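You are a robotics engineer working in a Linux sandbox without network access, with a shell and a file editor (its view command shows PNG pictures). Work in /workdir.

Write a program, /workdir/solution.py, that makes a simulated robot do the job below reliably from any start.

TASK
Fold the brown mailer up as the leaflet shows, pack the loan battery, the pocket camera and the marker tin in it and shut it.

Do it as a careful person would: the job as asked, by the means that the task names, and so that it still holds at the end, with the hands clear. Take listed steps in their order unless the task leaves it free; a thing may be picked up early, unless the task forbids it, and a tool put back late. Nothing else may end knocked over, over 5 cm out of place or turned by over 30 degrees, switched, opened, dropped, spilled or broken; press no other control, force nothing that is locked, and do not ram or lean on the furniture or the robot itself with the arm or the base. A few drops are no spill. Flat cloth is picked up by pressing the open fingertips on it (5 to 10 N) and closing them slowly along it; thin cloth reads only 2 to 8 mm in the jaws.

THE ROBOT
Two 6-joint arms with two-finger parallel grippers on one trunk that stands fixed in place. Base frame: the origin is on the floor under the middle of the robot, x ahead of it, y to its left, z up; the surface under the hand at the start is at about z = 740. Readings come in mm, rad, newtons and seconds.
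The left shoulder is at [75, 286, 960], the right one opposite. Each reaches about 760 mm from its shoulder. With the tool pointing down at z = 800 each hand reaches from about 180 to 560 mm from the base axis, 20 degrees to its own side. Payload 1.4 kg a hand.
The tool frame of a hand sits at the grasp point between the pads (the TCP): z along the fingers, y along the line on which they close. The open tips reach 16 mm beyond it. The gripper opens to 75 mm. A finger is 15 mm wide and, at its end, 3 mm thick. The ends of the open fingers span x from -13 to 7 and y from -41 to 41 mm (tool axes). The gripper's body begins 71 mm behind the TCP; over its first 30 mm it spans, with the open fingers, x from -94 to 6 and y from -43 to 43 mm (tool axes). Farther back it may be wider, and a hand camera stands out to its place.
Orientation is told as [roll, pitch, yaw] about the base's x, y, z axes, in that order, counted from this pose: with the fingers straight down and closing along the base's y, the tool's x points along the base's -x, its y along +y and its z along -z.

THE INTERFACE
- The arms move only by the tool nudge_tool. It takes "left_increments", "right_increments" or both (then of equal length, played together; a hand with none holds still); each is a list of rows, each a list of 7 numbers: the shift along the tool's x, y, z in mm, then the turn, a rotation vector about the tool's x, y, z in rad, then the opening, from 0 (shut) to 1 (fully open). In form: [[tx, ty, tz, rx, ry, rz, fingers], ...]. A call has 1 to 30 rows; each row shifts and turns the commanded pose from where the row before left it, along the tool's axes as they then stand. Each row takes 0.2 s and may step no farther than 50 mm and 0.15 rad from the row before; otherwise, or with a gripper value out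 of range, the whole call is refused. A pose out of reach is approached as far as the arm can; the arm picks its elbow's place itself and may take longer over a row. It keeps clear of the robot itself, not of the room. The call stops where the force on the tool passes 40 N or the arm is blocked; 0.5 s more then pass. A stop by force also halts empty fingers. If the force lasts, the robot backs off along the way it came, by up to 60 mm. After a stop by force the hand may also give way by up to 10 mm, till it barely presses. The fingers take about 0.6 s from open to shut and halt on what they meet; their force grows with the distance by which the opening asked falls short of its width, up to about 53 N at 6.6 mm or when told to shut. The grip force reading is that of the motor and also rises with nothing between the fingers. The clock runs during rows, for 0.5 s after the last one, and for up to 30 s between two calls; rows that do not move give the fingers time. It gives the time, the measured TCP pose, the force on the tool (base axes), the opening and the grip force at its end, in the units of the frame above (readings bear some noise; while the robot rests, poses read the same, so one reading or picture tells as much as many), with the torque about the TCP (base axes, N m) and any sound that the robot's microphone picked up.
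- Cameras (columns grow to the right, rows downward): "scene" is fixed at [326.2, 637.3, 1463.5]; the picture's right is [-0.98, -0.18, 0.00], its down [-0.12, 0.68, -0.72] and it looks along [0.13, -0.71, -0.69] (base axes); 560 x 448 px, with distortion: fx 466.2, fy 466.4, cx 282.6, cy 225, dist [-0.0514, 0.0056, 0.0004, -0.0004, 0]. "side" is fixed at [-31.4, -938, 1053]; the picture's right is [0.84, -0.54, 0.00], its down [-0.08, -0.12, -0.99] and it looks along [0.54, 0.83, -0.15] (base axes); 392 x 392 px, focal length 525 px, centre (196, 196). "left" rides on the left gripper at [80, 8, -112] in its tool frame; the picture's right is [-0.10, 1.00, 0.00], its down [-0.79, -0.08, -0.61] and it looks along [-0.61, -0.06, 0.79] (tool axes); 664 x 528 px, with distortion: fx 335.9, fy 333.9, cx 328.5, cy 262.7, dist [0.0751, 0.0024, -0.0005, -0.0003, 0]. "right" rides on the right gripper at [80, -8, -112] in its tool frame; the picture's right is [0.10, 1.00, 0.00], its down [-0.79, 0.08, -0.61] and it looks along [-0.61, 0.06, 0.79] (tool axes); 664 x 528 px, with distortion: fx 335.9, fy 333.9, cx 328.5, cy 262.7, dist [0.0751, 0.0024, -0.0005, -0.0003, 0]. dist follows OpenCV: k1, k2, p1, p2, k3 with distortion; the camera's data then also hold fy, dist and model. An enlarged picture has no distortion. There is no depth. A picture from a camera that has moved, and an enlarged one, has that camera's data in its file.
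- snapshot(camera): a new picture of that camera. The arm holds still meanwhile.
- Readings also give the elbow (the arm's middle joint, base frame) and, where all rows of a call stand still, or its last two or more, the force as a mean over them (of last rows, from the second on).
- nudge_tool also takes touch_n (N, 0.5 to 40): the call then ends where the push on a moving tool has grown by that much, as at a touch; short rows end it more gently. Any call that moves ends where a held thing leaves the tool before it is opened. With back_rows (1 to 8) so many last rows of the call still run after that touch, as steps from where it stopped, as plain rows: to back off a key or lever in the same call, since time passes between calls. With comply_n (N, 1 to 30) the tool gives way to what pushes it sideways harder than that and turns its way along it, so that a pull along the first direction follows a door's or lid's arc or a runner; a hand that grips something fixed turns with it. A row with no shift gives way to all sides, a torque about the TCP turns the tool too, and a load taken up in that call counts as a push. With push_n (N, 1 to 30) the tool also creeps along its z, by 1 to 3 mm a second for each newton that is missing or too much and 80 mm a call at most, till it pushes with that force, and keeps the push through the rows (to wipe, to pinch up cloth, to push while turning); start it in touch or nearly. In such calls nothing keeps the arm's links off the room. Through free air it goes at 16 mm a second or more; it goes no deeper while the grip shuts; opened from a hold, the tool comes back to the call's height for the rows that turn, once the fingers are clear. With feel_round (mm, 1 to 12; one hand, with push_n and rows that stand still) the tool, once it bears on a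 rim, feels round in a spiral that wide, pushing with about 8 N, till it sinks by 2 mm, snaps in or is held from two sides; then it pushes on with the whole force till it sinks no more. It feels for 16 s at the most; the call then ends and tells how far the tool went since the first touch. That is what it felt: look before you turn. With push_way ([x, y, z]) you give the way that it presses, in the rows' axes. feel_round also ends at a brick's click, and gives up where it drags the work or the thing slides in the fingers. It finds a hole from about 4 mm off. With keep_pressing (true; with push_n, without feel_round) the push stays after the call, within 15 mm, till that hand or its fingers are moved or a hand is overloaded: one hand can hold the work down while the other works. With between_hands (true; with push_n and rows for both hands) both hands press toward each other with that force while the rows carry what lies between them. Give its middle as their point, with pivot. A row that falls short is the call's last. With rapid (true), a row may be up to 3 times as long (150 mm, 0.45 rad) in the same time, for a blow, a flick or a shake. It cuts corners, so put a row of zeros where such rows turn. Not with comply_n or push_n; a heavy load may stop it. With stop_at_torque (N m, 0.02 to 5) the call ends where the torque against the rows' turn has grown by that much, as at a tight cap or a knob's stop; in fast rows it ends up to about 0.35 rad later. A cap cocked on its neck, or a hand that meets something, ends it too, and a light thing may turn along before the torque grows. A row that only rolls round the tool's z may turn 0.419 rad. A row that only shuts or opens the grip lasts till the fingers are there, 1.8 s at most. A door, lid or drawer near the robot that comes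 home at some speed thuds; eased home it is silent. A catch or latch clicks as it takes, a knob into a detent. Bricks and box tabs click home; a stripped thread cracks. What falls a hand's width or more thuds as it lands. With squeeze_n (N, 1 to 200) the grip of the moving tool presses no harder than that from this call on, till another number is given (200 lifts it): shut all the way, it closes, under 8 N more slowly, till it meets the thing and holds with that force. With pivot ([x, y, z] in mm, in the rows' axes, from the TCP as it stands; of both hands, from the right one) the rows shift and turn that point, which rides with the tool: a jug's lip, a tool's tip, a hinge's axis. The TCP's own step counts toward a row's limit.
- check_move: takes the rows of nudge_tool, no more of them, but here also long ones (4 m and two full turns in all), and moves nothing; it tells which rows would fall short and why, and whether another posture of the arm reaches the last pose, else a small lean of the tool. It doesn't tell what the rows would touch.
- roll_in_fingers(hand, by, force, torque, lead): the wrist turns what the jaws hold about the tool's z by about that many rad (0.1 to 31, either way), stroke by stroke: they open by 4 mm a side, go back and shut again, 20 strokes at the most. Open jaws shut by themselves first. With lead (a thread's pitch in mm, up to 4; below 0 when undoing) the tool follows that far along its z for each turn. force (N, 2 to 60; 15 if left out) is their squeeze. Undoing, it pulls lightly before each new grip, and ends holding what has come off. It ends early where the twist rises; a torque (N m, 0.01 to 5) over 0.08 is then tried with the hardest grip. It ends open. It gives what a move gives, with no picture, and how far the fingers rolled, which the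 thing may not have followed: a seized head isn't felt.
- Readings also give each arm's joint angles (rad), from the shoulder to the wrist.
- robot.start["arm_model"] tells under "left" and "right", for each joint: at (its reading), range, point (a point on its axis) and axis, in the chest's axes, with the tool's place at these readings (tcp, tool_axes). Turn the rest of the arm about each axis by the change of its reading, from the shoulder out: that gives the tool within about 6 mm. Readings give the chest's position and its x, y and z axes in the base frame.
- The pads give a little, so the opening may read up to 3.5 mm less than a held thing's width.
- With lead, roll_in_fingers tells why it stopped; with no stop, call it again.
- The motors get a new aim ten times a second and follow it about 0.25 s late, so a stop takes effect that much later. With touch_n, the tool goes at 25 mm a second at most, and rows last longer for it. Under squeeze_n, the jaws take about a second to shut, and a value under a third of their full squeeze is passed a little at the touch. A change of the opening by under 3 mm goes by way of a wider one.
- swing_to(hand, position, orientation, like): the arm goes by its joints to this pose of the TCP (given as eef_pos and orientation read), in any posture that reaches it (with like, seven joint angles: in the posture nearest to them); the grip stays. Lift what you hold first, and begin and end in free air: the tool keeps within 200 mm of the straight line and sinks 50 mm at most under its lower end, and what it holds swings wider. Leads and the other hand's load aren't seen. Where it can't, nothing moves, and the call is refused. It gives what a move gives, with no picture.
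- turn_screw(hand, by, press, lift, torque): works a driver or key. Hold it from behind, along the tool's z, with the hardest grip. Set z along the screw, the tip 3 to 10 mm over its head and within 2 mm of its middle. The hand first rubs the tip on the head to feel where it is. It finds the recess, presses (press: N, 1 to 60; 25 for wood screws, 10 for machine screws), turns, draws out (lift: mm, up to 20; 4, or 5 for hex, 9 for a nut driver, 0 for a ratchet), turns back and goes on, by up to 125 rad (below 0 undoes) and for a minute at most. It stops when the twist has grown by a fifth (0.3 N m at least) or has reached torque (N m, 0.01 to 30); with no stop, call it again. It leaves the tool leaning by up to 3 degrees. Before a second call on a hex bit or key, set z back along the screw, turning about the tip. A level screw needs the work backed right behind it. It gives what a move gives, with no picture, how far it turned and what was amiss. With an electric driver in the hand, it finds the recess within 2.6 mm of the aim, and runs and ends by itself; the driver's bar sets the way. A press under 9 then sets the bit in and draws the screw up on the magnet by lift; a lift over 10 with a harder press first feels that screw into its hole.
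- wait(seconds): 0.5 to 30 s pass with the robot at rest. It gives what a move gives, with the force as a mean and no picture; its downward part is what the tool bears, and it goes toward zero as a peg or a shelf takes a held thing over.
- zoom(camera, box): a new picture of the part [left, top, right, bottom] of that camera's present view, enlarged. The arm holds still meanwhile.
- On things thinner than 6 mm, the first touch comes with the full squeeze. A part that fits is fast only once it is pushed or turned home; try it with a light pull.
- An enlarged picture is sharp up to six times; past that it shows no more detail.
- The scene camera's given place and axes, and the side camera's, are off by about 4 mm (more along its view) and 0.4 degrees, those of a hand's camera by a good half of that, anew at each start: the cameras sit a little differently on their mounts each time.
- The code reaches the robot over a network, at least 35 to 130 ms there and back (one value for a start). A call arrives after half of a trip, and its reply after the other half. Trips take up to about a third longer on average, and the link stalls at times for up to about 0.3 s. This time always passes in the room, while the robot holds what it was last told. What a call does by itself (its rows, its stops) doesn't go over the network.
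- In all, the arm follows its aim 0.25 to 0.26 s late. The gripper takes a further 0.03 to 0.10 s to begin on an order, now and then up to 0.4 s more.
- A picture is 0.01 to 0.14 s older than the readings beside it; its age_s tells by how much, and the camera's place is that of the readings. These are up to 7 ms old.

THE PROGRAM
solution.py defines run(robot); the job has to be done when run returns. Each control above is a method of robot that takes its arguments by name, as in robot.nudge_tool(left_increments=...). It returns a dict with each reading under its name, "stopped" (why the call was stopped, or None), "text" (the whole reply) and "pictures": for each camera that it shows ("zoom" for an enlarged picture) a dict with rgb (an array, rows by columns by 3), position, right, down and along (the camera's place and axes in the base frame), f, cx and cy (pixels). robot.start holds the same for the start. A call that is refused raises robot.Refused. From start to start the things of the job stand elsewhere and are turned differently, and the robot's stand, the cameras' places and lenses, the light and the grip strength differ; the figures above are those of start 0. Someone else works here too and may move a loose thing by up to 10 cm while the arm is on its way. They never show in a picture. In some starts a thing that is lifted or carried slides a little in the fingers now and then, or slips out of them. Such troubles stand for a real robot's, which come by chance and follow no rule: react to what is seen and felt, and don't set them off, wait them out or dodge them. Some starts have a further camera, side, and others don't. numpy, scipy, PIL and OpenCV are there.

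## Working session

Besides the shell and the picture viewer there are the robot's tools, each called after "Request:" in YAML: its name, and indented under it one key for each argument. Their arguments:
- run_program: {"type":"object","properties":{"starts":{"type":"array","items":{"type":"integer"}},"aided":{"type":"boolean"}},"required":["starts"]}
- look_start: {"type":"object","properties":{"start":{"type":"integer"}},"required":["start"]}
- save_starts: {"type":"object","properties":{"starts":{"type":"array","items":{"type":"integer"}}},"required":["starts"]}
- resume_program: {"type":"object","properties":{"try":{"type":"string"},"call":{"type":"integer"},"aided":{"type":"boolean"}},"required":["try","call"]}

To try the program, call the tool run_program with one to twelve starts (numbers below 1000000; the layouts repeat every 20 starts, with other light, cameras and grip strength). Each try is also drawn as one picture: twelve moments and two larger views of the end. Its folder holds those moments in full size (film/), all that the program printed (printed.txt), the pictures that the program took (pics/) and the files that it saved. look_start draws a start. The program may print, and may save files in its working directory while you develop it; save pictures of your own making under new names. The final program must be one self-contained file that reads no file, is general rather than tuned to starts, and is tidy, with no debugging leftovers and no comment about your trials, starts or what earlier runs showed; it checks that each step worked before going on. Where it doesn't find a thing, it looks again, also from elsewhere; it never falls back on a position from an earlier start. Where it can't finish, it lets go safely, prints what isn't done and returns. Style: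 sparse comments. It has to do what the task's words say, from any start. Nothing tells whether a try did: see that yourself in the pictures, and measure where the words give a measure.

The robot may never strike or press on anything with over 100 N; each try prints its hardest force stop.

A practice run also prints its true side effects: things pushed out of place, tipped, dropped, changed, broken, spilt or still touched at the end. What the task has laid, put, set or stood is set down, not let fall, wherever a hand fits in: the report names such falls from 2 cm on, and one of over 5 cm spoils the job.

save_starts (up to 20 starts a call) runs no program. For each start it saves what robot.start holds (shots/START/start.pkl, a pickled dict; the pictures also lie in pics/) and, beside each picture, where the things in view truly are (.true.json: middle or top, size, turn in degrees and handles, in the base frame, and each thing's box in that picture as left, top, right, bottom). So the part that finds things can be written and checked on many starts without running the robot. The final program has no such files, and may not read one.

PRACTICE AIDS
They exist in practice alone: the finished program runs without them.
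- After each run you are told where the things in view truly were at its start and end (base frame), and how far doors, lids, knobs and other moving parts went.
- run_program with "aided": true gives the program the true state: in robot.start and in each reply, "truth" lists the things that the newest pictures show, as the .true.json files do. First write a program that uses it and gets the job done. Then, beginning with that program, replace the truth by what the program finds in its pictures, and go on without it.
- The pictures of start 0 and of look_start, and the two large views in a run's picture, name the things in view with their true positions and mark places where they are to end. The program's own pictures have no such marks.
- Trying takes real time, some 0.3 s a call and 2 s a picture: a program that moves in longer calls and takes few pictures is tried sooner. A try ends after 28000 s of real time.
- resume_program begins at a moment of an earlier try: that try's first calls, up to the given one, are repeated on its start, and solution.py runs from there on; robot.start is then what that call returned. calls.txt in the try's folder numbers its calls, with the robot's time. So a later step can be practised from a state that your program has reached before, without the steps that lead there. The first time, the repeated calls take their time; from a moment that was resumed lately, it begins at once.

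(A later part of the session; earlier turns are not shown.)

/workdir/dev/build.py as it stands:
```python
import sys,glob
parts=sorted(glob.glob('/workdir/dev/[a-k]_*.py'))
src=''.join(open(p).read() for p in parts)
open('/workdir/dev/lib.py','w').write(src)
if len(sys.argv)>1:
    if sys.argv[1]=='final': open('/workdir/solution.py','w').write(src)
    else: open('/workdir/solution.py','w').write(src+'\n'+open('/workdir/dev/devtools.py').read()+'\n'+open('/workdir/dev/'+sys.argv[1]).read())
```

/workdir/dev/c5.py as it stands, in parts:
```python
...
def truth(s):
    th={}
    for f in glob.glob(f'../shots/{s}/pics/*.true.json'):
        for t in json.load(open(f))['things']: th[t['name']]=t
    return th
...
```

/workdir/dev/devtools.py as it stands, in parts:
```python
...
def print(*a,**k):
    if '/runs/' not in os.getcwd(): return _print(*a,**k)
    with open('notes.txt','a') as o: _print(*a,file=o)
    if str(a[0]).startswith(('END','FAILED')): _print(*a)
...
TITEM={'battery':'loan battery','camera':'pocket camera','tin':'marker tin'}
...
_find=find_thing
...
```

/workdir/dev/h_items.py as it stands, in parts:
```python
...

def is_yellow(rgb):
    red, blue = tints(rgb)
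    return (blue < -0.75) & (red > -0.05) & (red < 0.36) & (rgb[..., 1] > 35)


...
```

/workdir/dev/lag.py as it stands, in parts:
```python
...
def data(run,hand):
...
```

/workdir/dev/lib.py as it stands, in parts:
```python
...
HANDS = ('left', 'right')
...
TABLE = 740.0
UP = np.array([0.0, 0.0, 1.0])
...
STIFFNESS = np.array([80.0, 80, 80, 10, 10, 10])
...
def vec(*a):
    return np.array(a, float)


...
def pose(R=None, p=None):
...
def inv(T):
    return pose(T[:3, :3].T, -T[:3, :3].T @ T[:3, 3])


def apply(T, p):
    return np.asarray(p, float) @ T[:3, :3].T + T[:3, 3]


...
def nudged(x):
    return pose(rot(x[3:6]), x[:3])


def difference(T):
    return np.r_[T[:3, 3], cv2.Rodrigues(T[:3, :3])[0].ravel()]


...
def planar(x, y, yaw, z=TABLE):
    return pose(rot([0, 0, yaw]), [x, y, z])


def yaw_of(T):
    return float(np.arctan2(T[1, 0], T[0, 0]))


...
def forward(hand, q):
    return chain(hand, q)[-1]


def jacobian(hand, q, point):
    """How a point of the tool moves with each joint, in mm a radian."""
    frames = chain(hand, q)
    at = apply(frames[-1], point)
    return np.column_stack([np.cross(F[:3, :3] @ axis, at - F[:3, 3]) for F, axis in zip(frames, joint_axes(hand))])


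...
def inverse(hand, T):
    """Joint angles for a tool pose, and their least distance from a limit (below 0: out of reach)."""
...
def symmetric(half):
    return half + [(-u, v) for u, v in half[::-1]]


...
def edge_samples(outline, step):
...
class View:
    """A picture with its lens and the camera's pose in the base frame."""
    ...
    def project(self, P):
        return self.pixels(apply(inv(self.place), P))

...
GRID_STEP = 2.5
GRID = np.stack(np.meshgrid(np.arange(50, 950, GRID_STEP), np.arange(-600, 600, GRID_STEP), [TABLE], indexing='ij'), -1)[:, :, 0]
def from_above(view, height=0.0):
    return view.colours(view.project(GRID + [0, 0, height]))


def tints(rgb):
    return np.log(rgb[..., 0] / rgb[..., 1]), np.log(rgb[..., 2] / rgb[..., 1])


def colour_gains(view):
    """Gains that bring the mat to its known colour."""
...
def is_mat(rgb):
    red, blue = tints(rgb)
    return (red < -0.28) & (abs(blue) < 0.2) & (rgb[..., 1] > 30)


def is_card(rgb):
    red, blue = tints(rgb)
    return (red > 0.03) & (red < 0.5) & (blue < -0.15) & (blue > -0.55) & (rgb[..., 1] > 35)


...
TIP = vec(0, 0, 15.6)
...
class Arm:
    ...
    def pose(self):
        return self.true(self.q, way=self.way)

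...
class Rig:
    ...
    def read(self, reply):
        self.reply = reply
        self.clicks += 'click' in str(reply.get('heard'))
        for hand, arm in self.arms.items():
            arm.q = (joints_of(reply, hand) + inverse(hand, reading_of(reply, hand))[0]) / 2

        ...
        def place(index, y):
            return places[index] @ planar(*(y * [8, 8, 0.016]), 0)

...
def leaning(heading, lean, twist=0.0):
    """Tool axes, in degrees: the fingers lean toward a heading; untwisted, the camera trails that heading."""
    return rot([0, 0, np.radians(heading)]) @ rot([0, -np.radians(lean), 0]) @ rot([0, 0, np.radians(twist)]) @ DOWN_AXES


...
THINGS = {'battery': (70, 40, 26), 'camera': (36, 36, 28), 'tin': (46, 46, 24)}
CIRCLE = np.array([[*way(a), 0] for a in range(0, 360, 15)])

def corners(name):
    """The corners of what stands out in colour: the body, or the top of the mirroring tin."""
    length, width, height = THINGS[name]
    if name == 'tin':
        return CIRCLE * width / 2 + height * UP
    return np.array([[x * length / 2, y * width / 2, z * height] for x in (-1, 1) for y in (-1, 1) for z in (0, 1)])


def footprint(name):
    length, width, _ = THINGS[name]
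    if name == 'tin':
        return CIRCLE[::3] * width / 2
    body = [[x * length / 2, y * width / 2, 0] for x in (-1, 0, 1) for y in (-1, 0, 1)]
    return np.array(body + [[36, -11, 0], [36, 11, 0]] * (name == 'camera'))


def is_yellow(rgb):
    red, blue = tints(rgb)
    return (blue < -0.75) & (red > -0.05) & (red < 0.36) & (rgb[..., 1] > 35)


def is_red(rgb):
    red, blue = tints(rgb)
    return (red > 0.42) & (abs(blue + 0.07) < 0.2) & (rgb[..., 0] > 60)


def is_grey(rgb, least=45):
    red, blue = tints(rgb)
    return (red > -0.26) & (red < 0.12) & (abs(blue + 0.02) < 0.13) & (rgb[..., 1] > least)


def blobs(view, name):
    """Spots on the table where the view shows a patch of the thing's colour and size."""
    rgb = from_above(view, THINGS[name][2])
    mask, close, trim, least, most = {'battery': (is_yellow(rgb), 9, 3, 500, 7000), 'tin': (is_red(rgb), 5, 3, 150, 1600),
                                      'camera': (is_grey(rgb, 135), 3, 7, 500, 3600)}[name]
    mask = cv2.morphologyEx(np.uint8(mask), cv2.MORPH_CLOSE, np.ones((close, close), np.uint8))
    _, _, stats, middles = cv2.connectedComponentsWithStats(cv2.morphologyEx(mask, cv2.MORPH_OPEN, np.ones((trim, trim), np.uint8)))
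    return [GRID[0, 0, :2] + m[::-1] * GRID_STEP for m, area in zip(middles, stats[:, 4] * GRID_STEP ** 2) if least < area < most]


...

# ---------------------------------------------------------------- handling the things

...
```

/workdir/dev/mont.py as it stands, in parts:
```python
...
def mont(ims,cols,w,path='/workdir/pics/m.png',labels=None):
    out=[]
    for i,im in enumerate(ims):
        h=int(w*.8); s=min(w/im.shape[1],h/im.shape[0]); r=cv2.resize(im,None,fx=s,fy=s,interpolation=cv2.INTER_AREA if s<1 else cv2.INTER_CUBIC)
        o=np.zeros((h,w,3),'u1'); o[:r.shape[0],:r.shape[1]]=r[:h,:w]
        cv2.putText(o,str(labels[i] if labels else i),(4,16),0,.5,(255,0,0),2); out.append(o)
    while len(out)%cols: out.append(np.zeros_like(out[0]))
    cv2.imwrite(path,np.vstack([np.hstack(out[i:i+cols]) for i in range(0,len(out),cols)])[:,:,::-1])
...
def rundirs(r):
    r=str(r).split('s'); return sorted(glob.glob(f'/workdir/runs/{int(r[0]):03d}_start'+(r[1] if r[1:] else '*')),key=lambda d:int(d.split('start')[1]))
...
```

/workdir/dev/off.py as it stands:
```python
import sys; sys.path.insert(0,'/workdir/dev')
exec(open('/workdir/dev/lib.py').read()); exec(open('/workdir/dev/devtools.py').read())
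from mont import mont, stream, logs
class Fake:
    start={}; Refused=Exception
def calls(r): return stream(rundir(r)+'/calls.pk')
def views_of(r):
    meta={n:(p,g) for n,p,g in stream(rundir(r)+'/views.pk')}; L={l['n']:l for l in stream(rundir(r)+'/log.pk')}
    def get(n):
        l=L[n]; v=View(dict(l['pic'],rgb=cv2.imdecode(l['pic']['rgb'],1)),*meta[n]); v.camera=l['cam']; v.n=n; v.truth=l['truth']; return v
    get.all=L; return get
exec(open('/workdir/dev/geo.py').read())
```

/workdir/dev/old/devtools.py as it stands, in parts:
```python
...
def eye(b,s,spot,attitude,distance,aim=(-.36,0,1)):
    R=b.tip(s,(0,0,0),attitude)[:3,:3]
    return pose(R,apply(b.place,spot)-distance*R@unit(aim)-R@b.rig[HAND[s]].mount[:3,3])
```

Request:
run_program:
  starts: [2,18]

```text
start 2: the program ran to its end; ended at 161 s after 93 calls; force stops 0; side effects: none; picture: runs/055_start2/film.png
truly, at the start (base frame, mm): brown mailer middle [498.0, -50.0, 741.0], turned -63.0 degrees; loan battery middle [514.0, 283.0, 753.0], turned -126.0 degrees; brown mailer inside top [501.0, -49.0, 742.0], turned -63.0 degrees; pocket camera middle [618.0, -209.0, 756.0], turned -141.0 degrees; marker tin middle [427.0, -236.0, 752.0], turned -57.0 degrees; brown mailer left inner wall middle [416.0, 108.0, 741.0], turned to -0.0 degrees (shut 90.0, open 0.0); brown mailer left front ear middle [378.0, 18.0, 741.0], turned to -0.0 degrees (shut 90.0, open 0.0); brown mailer left wall top middle [429.0, 83.0, 741.0], turned to -0.0 degrees (shut 90.0, open 0.0); brown mailer right front ear middle [484.0, -188.0, 741.0], turned to -0.0 degrees (shut 90.0, open 0.0); brown mailer front wall middle [430.0, -85.0, 741.0], turned to -0.0 degrees (shut 90.0,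 open 0.0); brown mailer left outer wall middle [442.0, 58.0, 741.0], turned to -0.0 degrees (shut 90.0, open 0.0); brown mailer left back ear middle [512.0, 87.0, 741.0], turned to 0.0 degrees (shut 90.0, open 0.0); brown mailer right outer wall middle [554.0, -159.0, 741.0], turned to -0.0 degrees (shut 90.0, open 0.0); brown mailer right wall top middle [566.0, -184.0, 741.0], turned to -0.0 degrees (shut 90.0, open 0.0); brown mailer right inner wall middle [579.0, -209.0, 741.0], turned to -0.0 degrees (shut 90.0, open 0.0); marker block middle [514.0, -395.0, 752.0], turned 96.0 degrees
truly, at the end (base frame, mm): brown mailer middle [498.0, -50.0, 741.0], turned -63.0 degrees; loan battery middle [514.0, 283.0, 753.0], turned -126.0 degrees; brown mailer inside top [501.0, -49.0, 742.0], turned -63.0 degrees; pocket camera middle [618.0, -209.0, 756.0], turned -141.0 degrees; marker tin middle [427.0, -236.0, 752.0], turned -57.0 degrees; brown mailer right front ear middle [484.0, -188.0, 741.0], turned to -0.0 degrees (shut 90.0, open 0.0); brown mailer front wall middle [430.0, -85.0, 741.0], turned to -0.0 degrees (shut 90.0, open 0.0); brown mailer left inner wall middle [416.0, 108.0, 741.0], turned to -0.0 degrees (shut 90.0, open 0.0); brown mailer left wall top middle [429.0, 83.0, 741.0], turned to -0.0 degrees (shut 90.0, open 0.0); brown mailer right outer wall middle [554.0, -159.0, 741.0], turned to -0.0 degrees (shut 90.0, open 0.0); brown mailer left outer wall middle [442.0, 58.0, 741.0], turned to -0.0 degrees (shut 90.0, open 0.0); brown mailer right wall top middle [566.0, -184.0, 741.0], turned to -0.0 degrees (shut 90.0, open 0.0); brown mailer left back ear middle [512.0, 87.0, 741.0], turned to 0.0 degrees (shut 90.0, open 0.0); brown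 mailer right inner wall middle [579.0, -209.0, 741.0], turned to -0.0 degrees (shut 90.0, open 0.0); brown mailer left front ear middle [378.0, 18.0, 741.0], turned to -0.0 degrees (shut 90.0, open 0.0); brown mailer left lid wing middle [586.0, 115.0, 741.0], turned to 0.0 degrees (shut 90.0, open 0.0)
truly, parts that move: brown mailer left inner wall turns from 90 (shut) to 0 (open) degrees: -0 at the start, -0 to -0 on the way, -0 at the end; brown mailer left front ear turns from 90 (shut) to 0 (open) degrees: -0 at the start, -0 to -0 on the way, -0 at the end; brown mailer left wall top turns from 90 (shut) to 0 (open) degrees: -0 at the start, -0 to -0 on the way, -0 at the end; brown mailer right front ear turns from 90 (shut) to 0 (open) degrees: -0 at the start, -0 to -0 on the way, -0 at the end; brown mailer front wall turns from 90 (shut) to 0 (open) degrees: -0 at the start, -0 to -0 on the way, -0 at the end; brown mailer left outer wall turns from 90 (shut) to 0 (open) degrees: -0 at the start, -0 to -0 on the way, -0 at the end; brown mailer left back ear turns from 90 (shut) to 0 (open) degrees: 0 at the start, 0 to 0 on the way, 0 at the end; brown mailer right outer wall turns from 90 (shut) to 0 (open) degrees: -0 at the start, -0 to -0 on the way, -0 at the end
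END

start 18: the program ran to its end; ended at 157 s after 93 calls; force stops 0; side effects: none; picture: runs/055_start18/film.png
truly, at the start (base frame, mm): brown mailer middle [419.0, 41.0, 741.0], turned -118.0 degrees; loan battery middle [584.0, 137.0, 753.0], turned -79.0 degrees; brown mailer inside top [423.0, 39.0, 742.0], turned -118.0 degrees; pocket camera middle [566.0, -274.0, 754.0], turned -150.0 degrees; marker tin middle [361.0, -289.0, 752.0], turned -14.0 degrees; brown mailer front wall middle [351.0, 77.0, 741.0], turned to 0.0 degrees (shut 90.0, open 0.0); brown mailer right inner wall middle [336.0, -116.0, 741.0], turned to 0.0 degrees (shut 90.0, open 0.0); brown mailer left front ear middle [407.0, 178.0, 741.0], turned to -0.0 degrees (shut 90.0, open 0.0); brown mailer right wall top middle [349.0, -92.0, 741.0], turned to -0.0 degrees (shut 90.0, open 0.0); brown mailer right front ear middle [298.0, -25.0, 741.0], turned to -0.0 degrees (shut 90.0, open 0.0); brown mailer right outer wall middle [362.0, -67.0, 741.0], turned to -0.0 degrees (shut 90.0, open 0.0); brown mailer right back ear middle [432.0, -96.0, 741.0], turned to 0.0 degrees (shut 90.0, open 0.0); brown mailer left outer wall middle [476.0, 149.0, 741.0], turned to -0.0 degrees (shut 90.0, open 0.0); brown mailer left wall top middle [490.0, 174.0, 741.0], turned to 0.0 degrees (shut 90.0, open 0.0); brown mailer right lid wing middle [506.0, -125.0, 741.0], turned to 0.0 degrees (shut 90.0, open 0.0); brown mailer left inner wall middle [503.0, 198.0, 741.0], turned to 0.0 degrees (shut 90.0, open 0.0)
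truly, at the end (base frame, mm): brown mailer middle [419.0, 41.0, 741.0], turned -118.0 degrees; loan battery middle [584.0, 137.0, 753.0], turned -79.0 degrees; brown mailer inside top [423.0, 39.0, 742.0], turned -118.0 degrees; pocket camera middle [566.0, -274.0, 754.0], turned -150.0 degrees; marker tin middle [361.0, -289.0, 752.0], turned -14.0 degrees; brown mailer left front ear middle [407.0, 178.0, 741.0], turned to -0.0 degrees (shut 90.0, open 0.0); brown mailer right inner wall middle [336.0, -116.0, 741.0], turned to 0.0 degrees (shut 90.0, open 0.0); brown mailer right back ear middle [432.0, -96.0, 741.0], turned to 0.0 degrees (shut 90.0, open 0.0); brown mailer right wall top middle [349.0, -92.0, 741.0], turned to -0.0 degrees (shut 90.0, open 0.0); new filter middle [414.0, 325.0, 747.0], turned -90.0 degrees; brown mailer right outer wall middle [362.0, -67.0, 741.0], turned to -0.0 degrees (shut 90.0, open 0.0); brown mailer left wall top middle [490.0, 174.0, 741.0], turned to 0.0 degrees (shut 90.0, open 0.0); brown mailer right lid wing middle [506.0, -125.0, 741.0], turned to 0.0 degrees (shut 90.0, open 0.0); brown mailer left outer wall middle [476.0, 149.0, 741.0], turned to -0.0 degrees (shut 90.0, open 0.0); brown mailer left inner wall middle [503.0, 198.0, 741.0], turned to 0.0 degrees (shut 90.0, open 0.0); brown mailer front wall middle [351.0, 77.0, 741.0], turned to 0.0 degrees (shut 90.0, open 0.0)
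truly, parts that move: brown mailer front wall turns from 90 (shut) to 0 (open) degrees: 0 at the start, 0 to 0 on the way, 0 at the end; brown mailer right inner wall turns from 90 (shut) to 0 (open) degrees: 0 at the start, 0 to 0 on the way, 0 at the end; brown mailer left front ear turns from 90 (shut) to 0 (open) degrees: -0 at the start, -0 to -0 on the way, -0 at the end; brown mailer right wall top turns from 90 (shut) to 0 (open) degrees: -0 at the start, -0 to -0 on the way, -0 at the end; brown mailer right front ear turns from 90 (shut) to 0 (open) degrees: -0 at the start, -0 to -0 on the way, -0 at the end; brown mailer right outer wall turns from 90 (shut) to 0 (open) degrees: -0 at the start, -0 to -0 on the way, -0 at the end; brown mailer right back ear turns from 90 (shut) to 0 (open) degrees: 0 at the start, 0 to 0 on the way, 0 at the end; brown mailer left outer wall turns from 90 (shut) to 0 (open) degrees: -0 at the start, -0 to -0 on the way, -0 at the end
END
```

```bash
cd /workdir/dev; cat > lag5.py <<'E'
exec(open('/workdir/dev/lag.py').read().split("if __name__")[0])
np.set_printoptions(precision=2,formatter={'float':lambda x:'%5.2f'%x})
def sim(Q,slack):
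    p=Q[0].copy(); o=[]
    for q in Q: p=np.clip(p,q-slack,q+slack); o.append(p)
    return np.array(o)
for run in ('55s2','55s18'):
  for hand in HANDS:
    D,H=data(run,hand); Q=np.array([inverse(hand,T)[0] for T in H]); idx=[d[1] for d in D]; qm=np.array([d[2] for d in D])
    f=least_squares(lambda x:np.degrees(sim(Q,np.radians(x[:6]))[idx]-qm)[1:71].ravel()+np.tile(x[6:],70),np.r_[.15,.35,.3,.2,.15,.2,np.zeros(6)]); P=sim(Q,np.radians(f.x[:6]))[idx]+np.radians(f.x[6:])
    R=np.array([forward(hand,q)[:3,3]-forward(hand,p)[:3,3] for p,q in zip(P,qm)])
    print(run,hand,f.x,'rms by step',np.sqrt((R[1:71].reshape(2,5,7,3)**2).mean((0,2,3))))
    if run=='55s2' and hand=='left':
        for i in range(68,93): print(i,R[i],forward(hand,qm[i])[:3,3],np.degrees(Q[idx[i]]-qm[i]))
E
python3 lag5.py
```

```text
55s2 left [ 0.14  0.26  0.29  0.24  0.22  0.20 -0.18 -0.20  0.18  0.14 -0.05 -0.19] rms by step [ 1.26  0.95  0.92  0.80  0.66]
68 [-0.77  1.48 -0.97] [398.09 213.35 870.11] [ 0.34 -0.12  0.05 -0.05  0.08  0.15]
69 [ 0.67  0.22  0.22] [404.43 197.16 867.43] [ 0.50  0.40 -0.37 -0.37  0.56  0.45]
70 [-0.17  0.83  0.30] [391.69 209.92 887.92] [ 0.23 -0.14  0.38 -0.36  0.05  0.27]
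71 [-0.17  1.46  0.16] [391.68 210.55 887.77] [ 0.38 -0.12  0.33 -0.33  0.16  0.25]
72 [-0.17  1.51  0.16] [391.68 210.60 887.77] [ 0.39 -0.12  0.33 -0.33  0.16  0.26]
73 [-0.17  1.51  0.16] [391.68 210.60 887.77] [ 0.39 -0.12  0.33 -0.33  0.16  0.26]
74 [-0.17  1.51  0.16] [391.68 210.60 887.77] [ 0.39 -0.12  0.33 -0.33  0.16  0.26]
75 [-0.17  1.51  0.16] [391.68 210.60 887.77] [ 0.39 -0.12  0.33 -0.33  0.16  0.26]
76 [-0.22  1.51  0.16] [391.63 210.60 887.77] [ 0.39 -0.11  0.32 -0.33  0.16  0.26]
77 [-0.22  1.51  0.16] [391.63 210.60 887.77] [ 0.39 -0.11  0.32 -0.33  0.16  0.26]
78 [-0.22  1.51  0.16] [391.63 210.60 887.77] [ 0.39 -0.11  0.32 -0.33  0.16  0.26]
79 [-0.22  1.51  0.16] [391.63 210.60 887.77] [ 0.39 -0.11  0.32 -0.33  0.16  0.26]
80 [-0.22  1.51  0.16] [391.63 210.60 887.77] [ 0.39 -0.13  0.35 -0.37  0.16  0.26]
81 [-0.12  1.34  0.01] [391.73 211.43 887.62] [ 0.34 -0.17  0.35 -0.33  0.09  0.20]
82 [-0.19  1.73 -0.40] [391.66 212.83 887.22] [ 0.41 -0.22  0.32 -0.30  0.13  0.25]
83 [-0.19  0.67 -0.40] [391.66 212.78 887.22] [ 0.22 -0.27  0.37 -0.30  0.03  0.08]
84 [-0.49  0.64  0.41] [391.37 213.77 888.03] [ 0.21 -0.05  0.30 -0.33  0.06  0.13]
85 [-0.33  0.79  0.57] [391.52 214.92 888.18] [ 0.24 -0.05  0.34 -0.36  0.05  0.09]
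86 [-0.17  0.34  0.47] [391.68 215.48 888.08] [ 0.11 -0.11  0.37 -0.32 -0.12 -0.04]
87 [ 0.19  0.81  0.43] [392.04 216.95 888.04] [ 0.23 -0.16  0.41 -0.31 -0.03  0.05]
88 [ 0.53  1.20  0.48] [392.39 218.36 888.09] [ 0.35 -0.21  0.48 -0.33  0.11  0.20]
89 [-0.19  0.34  0.24] [391.66 218.50 887.85] [ 0.15 -0.14  0.36 -0.29 -0.02 -0.02]
90 [ 0.10  0.35  0.10] [391.95 219.52 887.70] [ 0.20 -0.22  0.39 -0.25  0.07  0.08]
91 [-0.72  0.67  0.61] [391.13 220.85 888.22] [ 0.22 -0.04  0.36 -0.48  0.08  0.11]
92 [-1.39  1.25  0.54] [390.46 222.43 888.14] [ 0.29  0.13  0.17 -0.45  0.11  0.20]
55s2 right [ 0.15  0.25  0.23  0.28  0.24  0.16 -0.06 -0.26  0.24  0.02 -0.08 -0.17] rms by step [ 1.26  1.07  1.01  0.80  1.03]
55s18 left [ 0.12  0.22  0.23  0.23  0.23  0.20 -0.26 -0.10  0.19  0.01 -0.28 -0.28] rms by step [ 1.74  0.99  1.14  0.98  1.22]
55s18 right [ 0.11  0.30  0.25  0.22  0.20  0.18  0.08 -0.22  0.26 -0.05  0.10  0.05] rms by step [ 1.54  1.33  1.03  0.93  1.12]
```

```bash
cd /workdir/dev; cat > rho.py <<'E'
exec(open('/workdir/dev/off.py').read())
np.set_printoptions(precision=2)
for d in (240,300,360,420,480,540,575):
    line=f'{d}: '
    for lean in (-20,-10,0,10,20,30,40):
        R=leaning(0,lean); T=pose(R,vec(60+d,300,742)-R@[4,0,15.6]); q,m=inverse('left',T); J=jacobian('left',q,TIP); C=J/STIFFNESS@J.T/1000
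        line+=f' {lean}:'+(f'{C[0,2]/C[2,2]:.2f}({m:.1f})' if m>0.05 else '   -     ')
    print(line)
E
python3 rho.py; python3 mont.py 54s0:44,47,51,54 54s3:62,68,76 54s11:38,41,44,51 54s19:77 4 1600
```

```text
240:  -20:-0.90(0.7) -10:-0.76(0.9) 0:0.11(0.8) 10:1.67(0.6) 20:2.33(0.4) 30:2.10(0.2) 40:   -     
300:  -20:-0.65(0.5) -10:-0.44(0.7) 0:0.26(1.0) 10:1.29(0.8) 20:1.83(0.6) 30:1.78(0.4) 40:1.51(0.3)
360:  -20:-0.47(0.3) -10:-0.24(0.6) 0:0.31(0.8) 10:1.03(1.1) 20:1.46(0.9) 30:1.50(0.7) 40:1.34(0.5)
420:  -20:   -      -10:-0.14(0.2) 0:0.31(0.6) 10:0.84(1.0) 20:1.19(1.2) 30:1.28(1.0) 40:1.19(0.8)
480:  -20:   -      -10:   -      0:   -      10:0.69(0.5) 20:0.98(0.9) 30:1.09(1.3) 40:1.04(1.1)
540:  -20:   -      -10:   -      0:   -      10:   -      20:0.81(0.3) 30:0.93(0.8) 40:0.92(1.2)
575:  -20:   -      -10:   -      0:   -      10:   -      20:   -      30:0.84(0.4) 40:0.85(0.8)
12
```

View /workdir/pics/m.png

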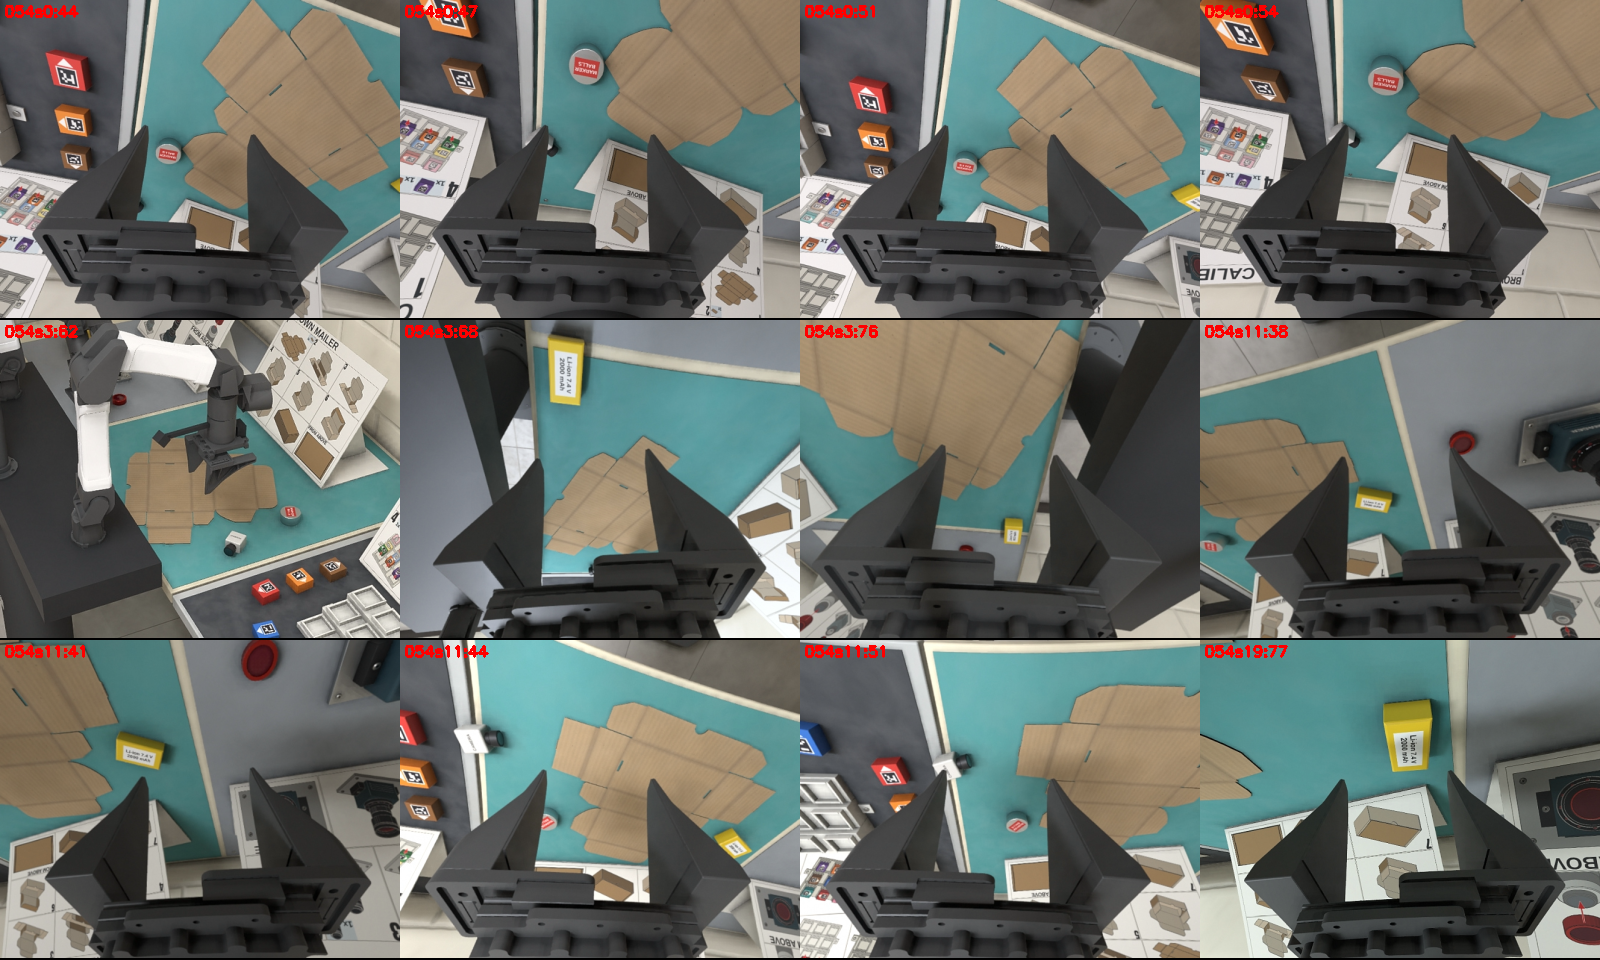

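```bash
cd /workdir/dev; cat > it1.py <<'E'
exec(open('/workdir/dev/off.py').read())
ims=[]
for r,n,name in (('54s3',68,'battery'),('54s11',38,'battery'),('54s19',77,'battery'),('54s11',44,'camera'),('54s2',77,'camera'),('54s2',82,'camera'),('54s5',236,'battery'),('54s11',51,'camera')):
    v=views_of(r)(n); t=[x for x in v.truth if x['name']==TITEM[name]]
    print(r,n,v.camera,blobs(v,name),[x['centre'] for x in t],colour_gains(View(dict(views_of(r).all[n]['pic'],rgb=cv2.imdecode(views_of(r).all[n]['pic']['rgb'],1)))) if 0 else '')
    if not t: continue
    c=v.project(vec(*t[0]['centre'])).astype(int); h=int(60*v.focal[0]/np.linalg.norm(v.place[:3,3]-t[0]['centre']))
    I=cv2.copyMakeBorder(v.rgb,200,200,200,200,0)[c[1]+200-h:c[1]+200+h,c[0]+200-h:c[0]+200+h]+1e-3
    M=np.dstack([is_yellow(I),is_grey(I,135),is_mat(I)])*255
    ims+= [np.uint8(np.clip(I,0,255)),np.uint8(M)]
    if name=='battery':
        m=(I[...,2]<I[...,1]*.6); print('  yellow',np.percentile(I[m],[10,50,90],axis=0),[np.percentile(x,[10,50,90]).round(2).tolist() for x in tints(I[m])])
mont(ims,8,200)
E
python3 it1.py 2>&1 | cut -c1-250
```

```text
54s3 68 left [array([244.3, 214.6])] [[243.0, 206.0, 753.0]] 
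  yellow [[116.4  99.8  41.1]
 [199.5 174.1  63.7]
 [205.  181.4  78.5]] [[0.1, 0.13, 0.16], [-1.13, -0.96, -0.66]]
54s11 38 left [array([537.9, 143.1])] [[552.0, 138.0, 753.0]] 
  yellow [[ 89.2  82.   22.4]
 [130.2 116.8  39.7]
 [205.1 175.3  83.5]] [[0.04, 0.1, 0.16], [-1.43, -1.26, -0.64]]
54s19 77 left [array([604.6, 188.5])] [[635.0, 183.0, 753.0]] 
  yellow [[124.7 111.9  30.2]
 [154.6 132.3  36.5]
 [206.8 174.8  53.9]] [[0.09, 0.14, 0.18], [-1.45, -1.33, -0.9]]
54s11 44 right [array([ 362.9, -403.1]), array([556.1, 123.8]), array([658.3, 301.6]), array([840.7, -98.5])] [[449.0, -390.0, 754.0]] 
54s2 77 scene [array([722.6, 555.6]), array([803.3, -39.6]), array([815.8, 578. ]), array([ 924.9, -168.4])] [[614.0, -253.0, 754.0]] 
54s2 82 right [array([ 295.3, -303.4]), array([ 332.5, -228.8]), array([ 352.5, -305. ]), array([ 601. , -261.5]), array([910.2,  -5.5])] [[614.0, -253.0, 754.0]] 
54s5 236 left [array([433., 400.]), array([484.3, 418.3])] [[461.0, 408.0, 753.0]] 
  yellow [[154.5 135.6  44.4]
 [207.9 176.1  49.9]
 [214.7 181.7  66.6]] [[0.11, 0.17, 0.18], [-1.35, -1.24, -0.78]]
54s11 51 right [array([ 309. , -408.2]), array([ 443.3, -405.5]), array([ 579.1, -413. ]), array([ 725. , -258.7]), array([ 730. , -413.8])] [[449.0, -390.0, 754.0]] 
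```

View /workdir/pics/m.png

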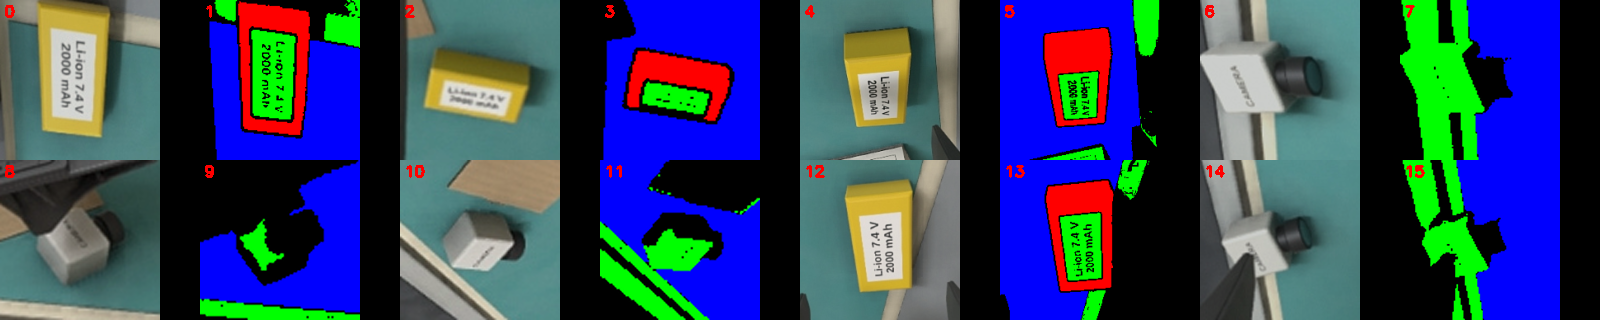

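```bash
cd /workdir/dev; python3 - <<'E'
s=open('h_items.py').read()
a=s.index('def corners(name):'); b=s.index('def footprint(name):')
s=s[:a]+s[b:]
a=s.index('def blobs(view, name):'); b=s.index('# ---------------------------------------------------------------- handling the things')
new='''def likeness(view, name, tries, reach):
    """How well the thing fits the picture at each (x, y, yaw), from 0 to 1; its edges may be off by the reach."""
    length, width, height = THINGS[name]
    turns, at = Rotation.from_euler('z', -tries[:, 2:]).as_matrix(), np.column_stack([tries[:, :2], np.full(len(tries), TABLE)])

    def colours(points):
        return view.colours(view.project(at[:, None] + np.array(points, float) @ turns))
    rim, out = (CIRCLE * width / 2, CIRCLE) if name == 'tin' else edge_samples(np.array(symmetric([(length / 2, -width / 2),
                                                                                                    (length / 2, width / 2)])), 5)
    if name == 'battery':
        facing = ((view.place[:3, 3] - at[:, None] - rim @ turns) * (out @ turns)).sum(2) > 0
        rim = rim + np.where(facing, 0, height)[..., None] * UP
        return (is_yellow(colours(rim - min(reach, 2.5) * out)) & ~is_yellow(colours(rim + reach * out))).mean(1)
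    inner, outer = (colours(rim + height * UP + k * reach * out) for k in (-1, 1))
    step = np.log(inner / outer)
    edge = np.minimum(1, abs(step.mean(2)) / 0.25 + step.std(2) / 0.05) * is_grey(inner, 50)
    top = colours(np.vstack([CIRCLE[::3] * r for r in (4, 9, 13)]) + height * UP)
    if name == 'tin':
        return edge.mean(1) * np.minimum(1, is_red(top).mean(1) / 0.4)
    light = np.median(top[..., 1], 1)[:, None]
    lens, beyond = (colours([(x, y, 24 - abs(y) / 3) for x in xs for y in (-5, 0, 5)]).max(2) < 0.45 * light for xs in ((24, 28), (52,)))
    edge *= (step.mean(2) > 0) | ~is_grey(outer)
    return edge.mean(1) * is_grey(top, 85).mean(1) * np.clip(0.3 + lens.mean(1), 0, 1) * (1 - 0.4 * beyond.mean(1))


def fit_thing(view, name, place):
    """The thing's place near a guess, and how well it fits there."""
    x = vec(*place[:2, 3], yaw_of(place))
    steps = np.stack(np.meshgrid(range(-2, 3), range(-2, 3), [0] if name == 'tin' else range(-2, 3)), -1).reshape(-1, 3)
    for size, reach in ((3, 4), (1.5, 2.5), (0.8, 1.6)):
        tries = x + steps * size * [1, 1, 0.03]
        scores = likeness(view, name, tries, reach)
        x = np.average(tries, 0, np.exp((scores - scores.max()) / 0.03))
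    return planar(*x), likeness(view, name, x[None], 2.5)[0]


def find_thing(view, name):
    """The thing's place and how well it fits, or None."""
    rgb = from_above(view, THINGS[name][2])

    def share(mask, size):
        return cv2.blur(np.float32(mask), (int(size / GRID_STEP),) * 2)[::2, ::2]
    if name == 'camera':
        likely = (share(is_grey(rgb, 85), 24) > 0.7) & (share(rgb.max(2) < 75, 70) > 0.02) & (share(is_mat(rgb) | is_card(rgb), 90) > 0.12)
    else:
        likely = share(is_red(rgb), 18) > 0.3 if name == 'tin' else share(is_yellow(rgb), 55) > 0.15
    spots = GRID[::2, ::2][likely][:, :2]
    if not len(spots):
        return None
    yaws = np.radians({'battery': np.arange(0, 180, 10), 'camera': np.arange(0, 360, 15), 'tin': [0]}[name])
    scores = np.array([likeness(view, name, np.column_stack([spots, np.full(len(spots), yaw)]), 4) for yaw in yaws])
    fits = []
    for _ in range(3):
        i, j = np.unravel_index(scores.argmax(), scores.shape)
        fits.append(fit_thing(view, name, planar(*spots[j], yaws[i])))
        scores[:, np.linalg.norm(spots - spots[j], axis=1) < 12] = 0
    best = max(fits, key=lambda fit: fit[1])
    return best if best[1] > 0.55 else None


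'''
s=s[:a]+new+s[b:]
open('h_items.py','w').write(s)
E
python3 build.py
cat > it2.py <<'E'
exec(open('/workdir/dev/off.py').read().replace("exec(open('/workdir/dev/lib.py').read())","exec(open('/workdir/dev/lib.py').read().replace('best[1] > 0.55','best[1] > 0.2'))"))
from mont import rundirs
R=[];ims=[];lab=[];t0=time.process_time()
for d in rundirs(sys.argv[1]):
    r=d.split('/')[-1].replace('_start','s'); G=views_of(r); truth={}; L=G.all
    import re
    txt=open(d+'/'+('notes.txt' if os.path.exists(d+'/notes.txt') else 'printed.txt')).read()
    offs=[(int(a),np.array(b.split(),float)) for a,b in re.findall(r'(\d+) off \[(.*?)\]',txt)]
    for n in sorted(L):
        for t in L[n]['truth'] or []: truth[t['name']]=dict(t,n=n)
        if n<36 or (n%int(sys.argv[2]) and n>48): continue
        o=[x for a,x in offs if a<=n]; off=nudged(o[-1]/[1,1,1,57,57,57]) if o else np.eye(4); v=G(n)
        for name in THINGS:
            f=_find(v,name); t=truth.get(TITEM[name])
            if t is None: continue
            T=off@planar(*t['centre'][:2],np.radians(t['yaw']))@(planar(0,0,-np.pi/2,0)@pose(p=[-9,0,0]) if name=='camera' else np.eye(4))
            uv=v.project(T[:3,3]+20*UP); vis=t['n']==n and (uv>25).all() and (uv<np.array(v.rgb.shape[1::-1])-25).all() and t['centre'][2]<760
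            if f is None: e=(99,99); sc=0
            else:
                dd=difference(inv(T)@f[0]); a=np.degrees(dd[5]); e=(np.hypot(*dd[:2]),abs({'tin':0,'battery':(a+90)%180-90,'camera':a}[name])); sc=f[1]
            dist=np.linalg.norm(v.place[:3,3]-T[:3,3]); R.append((list(THINGS).index(name),v.camera=='scene',vis,sc,*e,dist))
            good=e[0]<7+dist/100 and e[1]<12
            if (sc>.5 and not good and t['n']==n) or (sc>.5 and e[0]>40) or (vis and sc<.55 and dist<450):
                P=(f[0] if sc>.5 else T)[:3,3]+20*UP; c=v.project(P).astype(int); h=int(70*v.focal[0]/np.linalg.norm(v.place[:3,3]-P)); I=np.uint8(np.clip(v.rgb,0,255))
                if f is not None: cv2.polylines(I,[cv2.convexHull(np.int32(v.project(apply(f[0],footprint(name)+THINGS[name][2]*UP))))],1,(255,0,255),1)
                I=cv2.copyMakeBorder(I,300,300,300,300,0)[c[1]+300-h:c[1]+300+h,c[0]+300-h:c[0]+300+h]
                if I.size: ims.append(I); lab.append(f'{r[3:]}:{n} {name[0]} {sc:.2f}'+('' if good else 'X'))
R=np.array(R); np.set_printoptions(precision=2)
for i,name in enumerate(THINGS):
  for sc in (0,1):
    X=R[(R[:,0]==i)&(R[:,1]==sc)]; good=(X[:,4]<7+X[:,6]/100)&(X[:,5]<12); near=good&(X[:,6]<300)&(X[:,3]>.55)
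    print(name,sc,'vis',X[:,2].sum(),'found',(good&(X[:,3]>.55)).sum(),'good scores',np.percentile(X[good,3],[5,25,50]) if good.any() else '','bad top',np.sort(X[~good,3])[-6:],'near err',np.percentile(X[near][:,4:6],[50,95],axis=0).T.tolist() if near.any() else '')
print(len(R),time.process_time()-t0,len(ims)); mont(ims[:60],10,160,labels=lab)
E
python3 it2.py 54 2 | cut -c1-260
```

```text
battery 0 vis 80.0 found 40 good scores [0.47 0.5  0.72] bad top [0.57 0.57 0.6  0.62 0.68 0.7 ] near err [[2.565877098891118, 5.35495278513628], [0.42314418357617, 0.8734056734567304]]
battery 1 vis 26.0 found 10 good scores [0.5  0.5  0.53] bad top [0.   0.   0.23 0.3  0.3  0.35] near err 
camera 0 vis 97.0 found 43 good scores [0.88 0.97 1.  ] bad top [1. 1. 1. 1. 1. 1.] near err [[2.556964148157971, 5.354325874946576], [1.7225681326624303, 5.262890061005338]]
camera 1 vis 31.0 found 18 good scores [0.82 0.85 0.99] bad top [1. 1. 1. 1. 1. 1.] near err 
tin 0 vis 98.0 found 78 good scores [0.54 0.81 1.  ] bad top [0.66 0.72 0.79 0.96 0.96 1.  ] near err [[2.427052312708331, 4.448892310169592], [0.0, 0.0]]
tin 1 vis 37.0 found 33 good scores [0.76 0.96 1.  ] bad top [0.38 0.38 0.39 0.46 0.46 0.57] near err 
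651 46.219481337 199
```

View /workdir/pics/m.png

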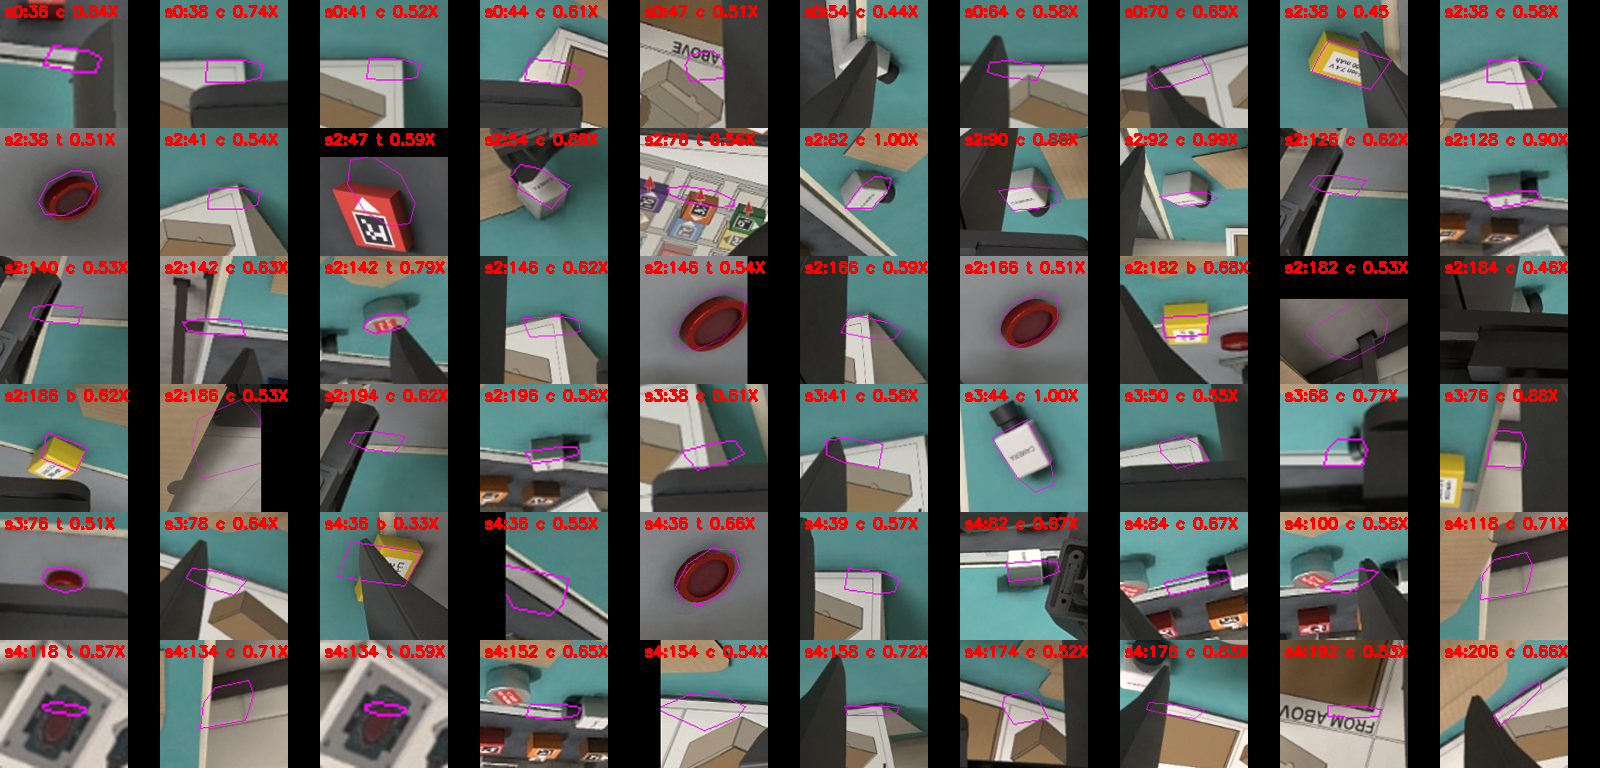

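```bash
cd /workdir/dev; python3 - <<'E'
s=open('h_items.py').read()
s=s.replace("""        return (is_yellow(colours(rim - min(reach, 2.5) * out)) & ~is_yellow(colours(rim + reach * out))).mean(1)
""","""        inner, outer = (yellowness(colours(rim + k * out)) for k in (-min(reach, 2.5), reach))
        return np.sqrt(np.clip(inner - outer, 0, 1).mean(1))
""")
s=s.replace("""def is_yellow(rgb):
    red, blue = tints(rgb)
    return (blue < -0.75) & (red > -0.05) & (red < 0.36) & (rgb[..., 1] > 35)
""","""def yellowness(rgb):
    red, blue = tints(rgb)
    return np.clip((-blue - 0.4) / 0.4, 0, 1) * (red > -0.1) * (red < 0.36) * (rgb[..., 1] > 35)
""")
s=s.replace("""    lens, beyond = (colours([(x, y, 24 - abs(y) / 3) for x in xs for y in (-5, 0, 5)]).max(2) < 0.45 * light for xs in ((24, 28), (52,)))
""","""    lens, beyond = (is_black(colours([(x, y, 24 - abs(y) / 3) for x in xs for y in (-6, 0, 6)]), light) for xs in ((24, 28, 32), (54,)))
""")
s=s.replace("np.clip(0.3 + lens.mean(1), 0, 1) * (1 - 0.4 * beyond.mean(1))","(0.5 + 0.5 * lens.mean(1)) * (1 - 0.3 * beyond.mean(1))")
s=s.replace("def likeness(","""def is_black(rgb, white):
    return np.clip((0.5 - rgb.max(-1) / white) / 0.12, 0, 1) * (tints(rgb)[0] > -0.28)


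def likeness(""")
s=s.replace(""" & (share(rgb.max(2) < 75, 70) > 0.02) & (share(is_mat(rgb) | is_card(rgb), 90) > 0.12)""",""" & (share(rgb.max(2) < 75, 70) > 0.02)""")
s=s.replace("share(is_yellow(rgb), 55) > 0.15","share(yellowness(rgb) > 0.8, 55) > 0.15")
s=s.replace("spots = GRID[::2, ::2][likely][:, :2]","""ground = from_above(view)
    steep = np.linalg.norm(GRID - view.place[:3, 3], axis=2)[::2, ::2] < 2.1 * (view.place[2, 3] - TABLE)
    spots = GRID[::2, ::2][likely & steep & (share(is_mat(ground) | is_card(ground), 100) > 0.12)][:, :2]""")
s=s.replace("best[1] > 0.55","best[1] > 0.72")
open('h_items.py','w').write(s)
s=open('it2.py').read()
s=s.replace("'best[1] > 0.55'","'best[1] > 0.72'").replace('sc>.5 ','sc>.72 ').replace('sc<.55','sc<.72').replace('X[:,3]>.55','X[:,3]>.72').replace("and t['centre'][2]<760","and t['centre'][2]<760 and np.linalg.norm(v.place[:3,3]-T[:3,3])<2*(v.place[2,3]-TABLE) and (v.camera=='scene' or (uv[1]<200 or (uv[1]<330 and 260<uv[0]<390)))")
open('it2.py','w').write(s)
E
python3 build.py; python3 it2.py 54 2 | cut -c1-260
```

```text
battery 0 vis 35.0 found 41 good scores [0.7  0.89 0.94] bad top [0.57 0.57 0.57 0.59 0.73 0.8 ] near err [[2.715443909417279, 5.404520269659946], [0.41491204820950145, 0.9782601586095012]]
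battery 1 vis 26.0 found 18 good scores [0.7  0.76 0.82] bad top [0.   0.   0.48 0.52 0.59 0.61] near err 
camera 0 vis 35.0 found 42 good scores [0.81 0.88 1.  ] bad top [0.84 0.84 0.85 0.89 0.92 0.97] near err [[2.43163715341611, 4.315521515433184], [0.9216610894454041, 6.2359449865931715]]
camera 1 vis 31.0 found 21 good scores [0.93 0.98 1.  ] bad top [0.96 0.98 0.99 0.99 0.99 1.  ] near err 
tin 0 vis 40.0 found 46 good scores [0.57 0.99 1.  ] bad top [0.   0.   0.   0.   0.28 0.54] near err [[2.427052312708331, 4.448892310169592], [0.0, 0.0]]
tin 1 vis 37.0 found 33 good scores [0.64 0.96 1.  ] bad top [0.   0.   0.   0.   0.36 0.41] near err 
651 44.839418548000005 31
```

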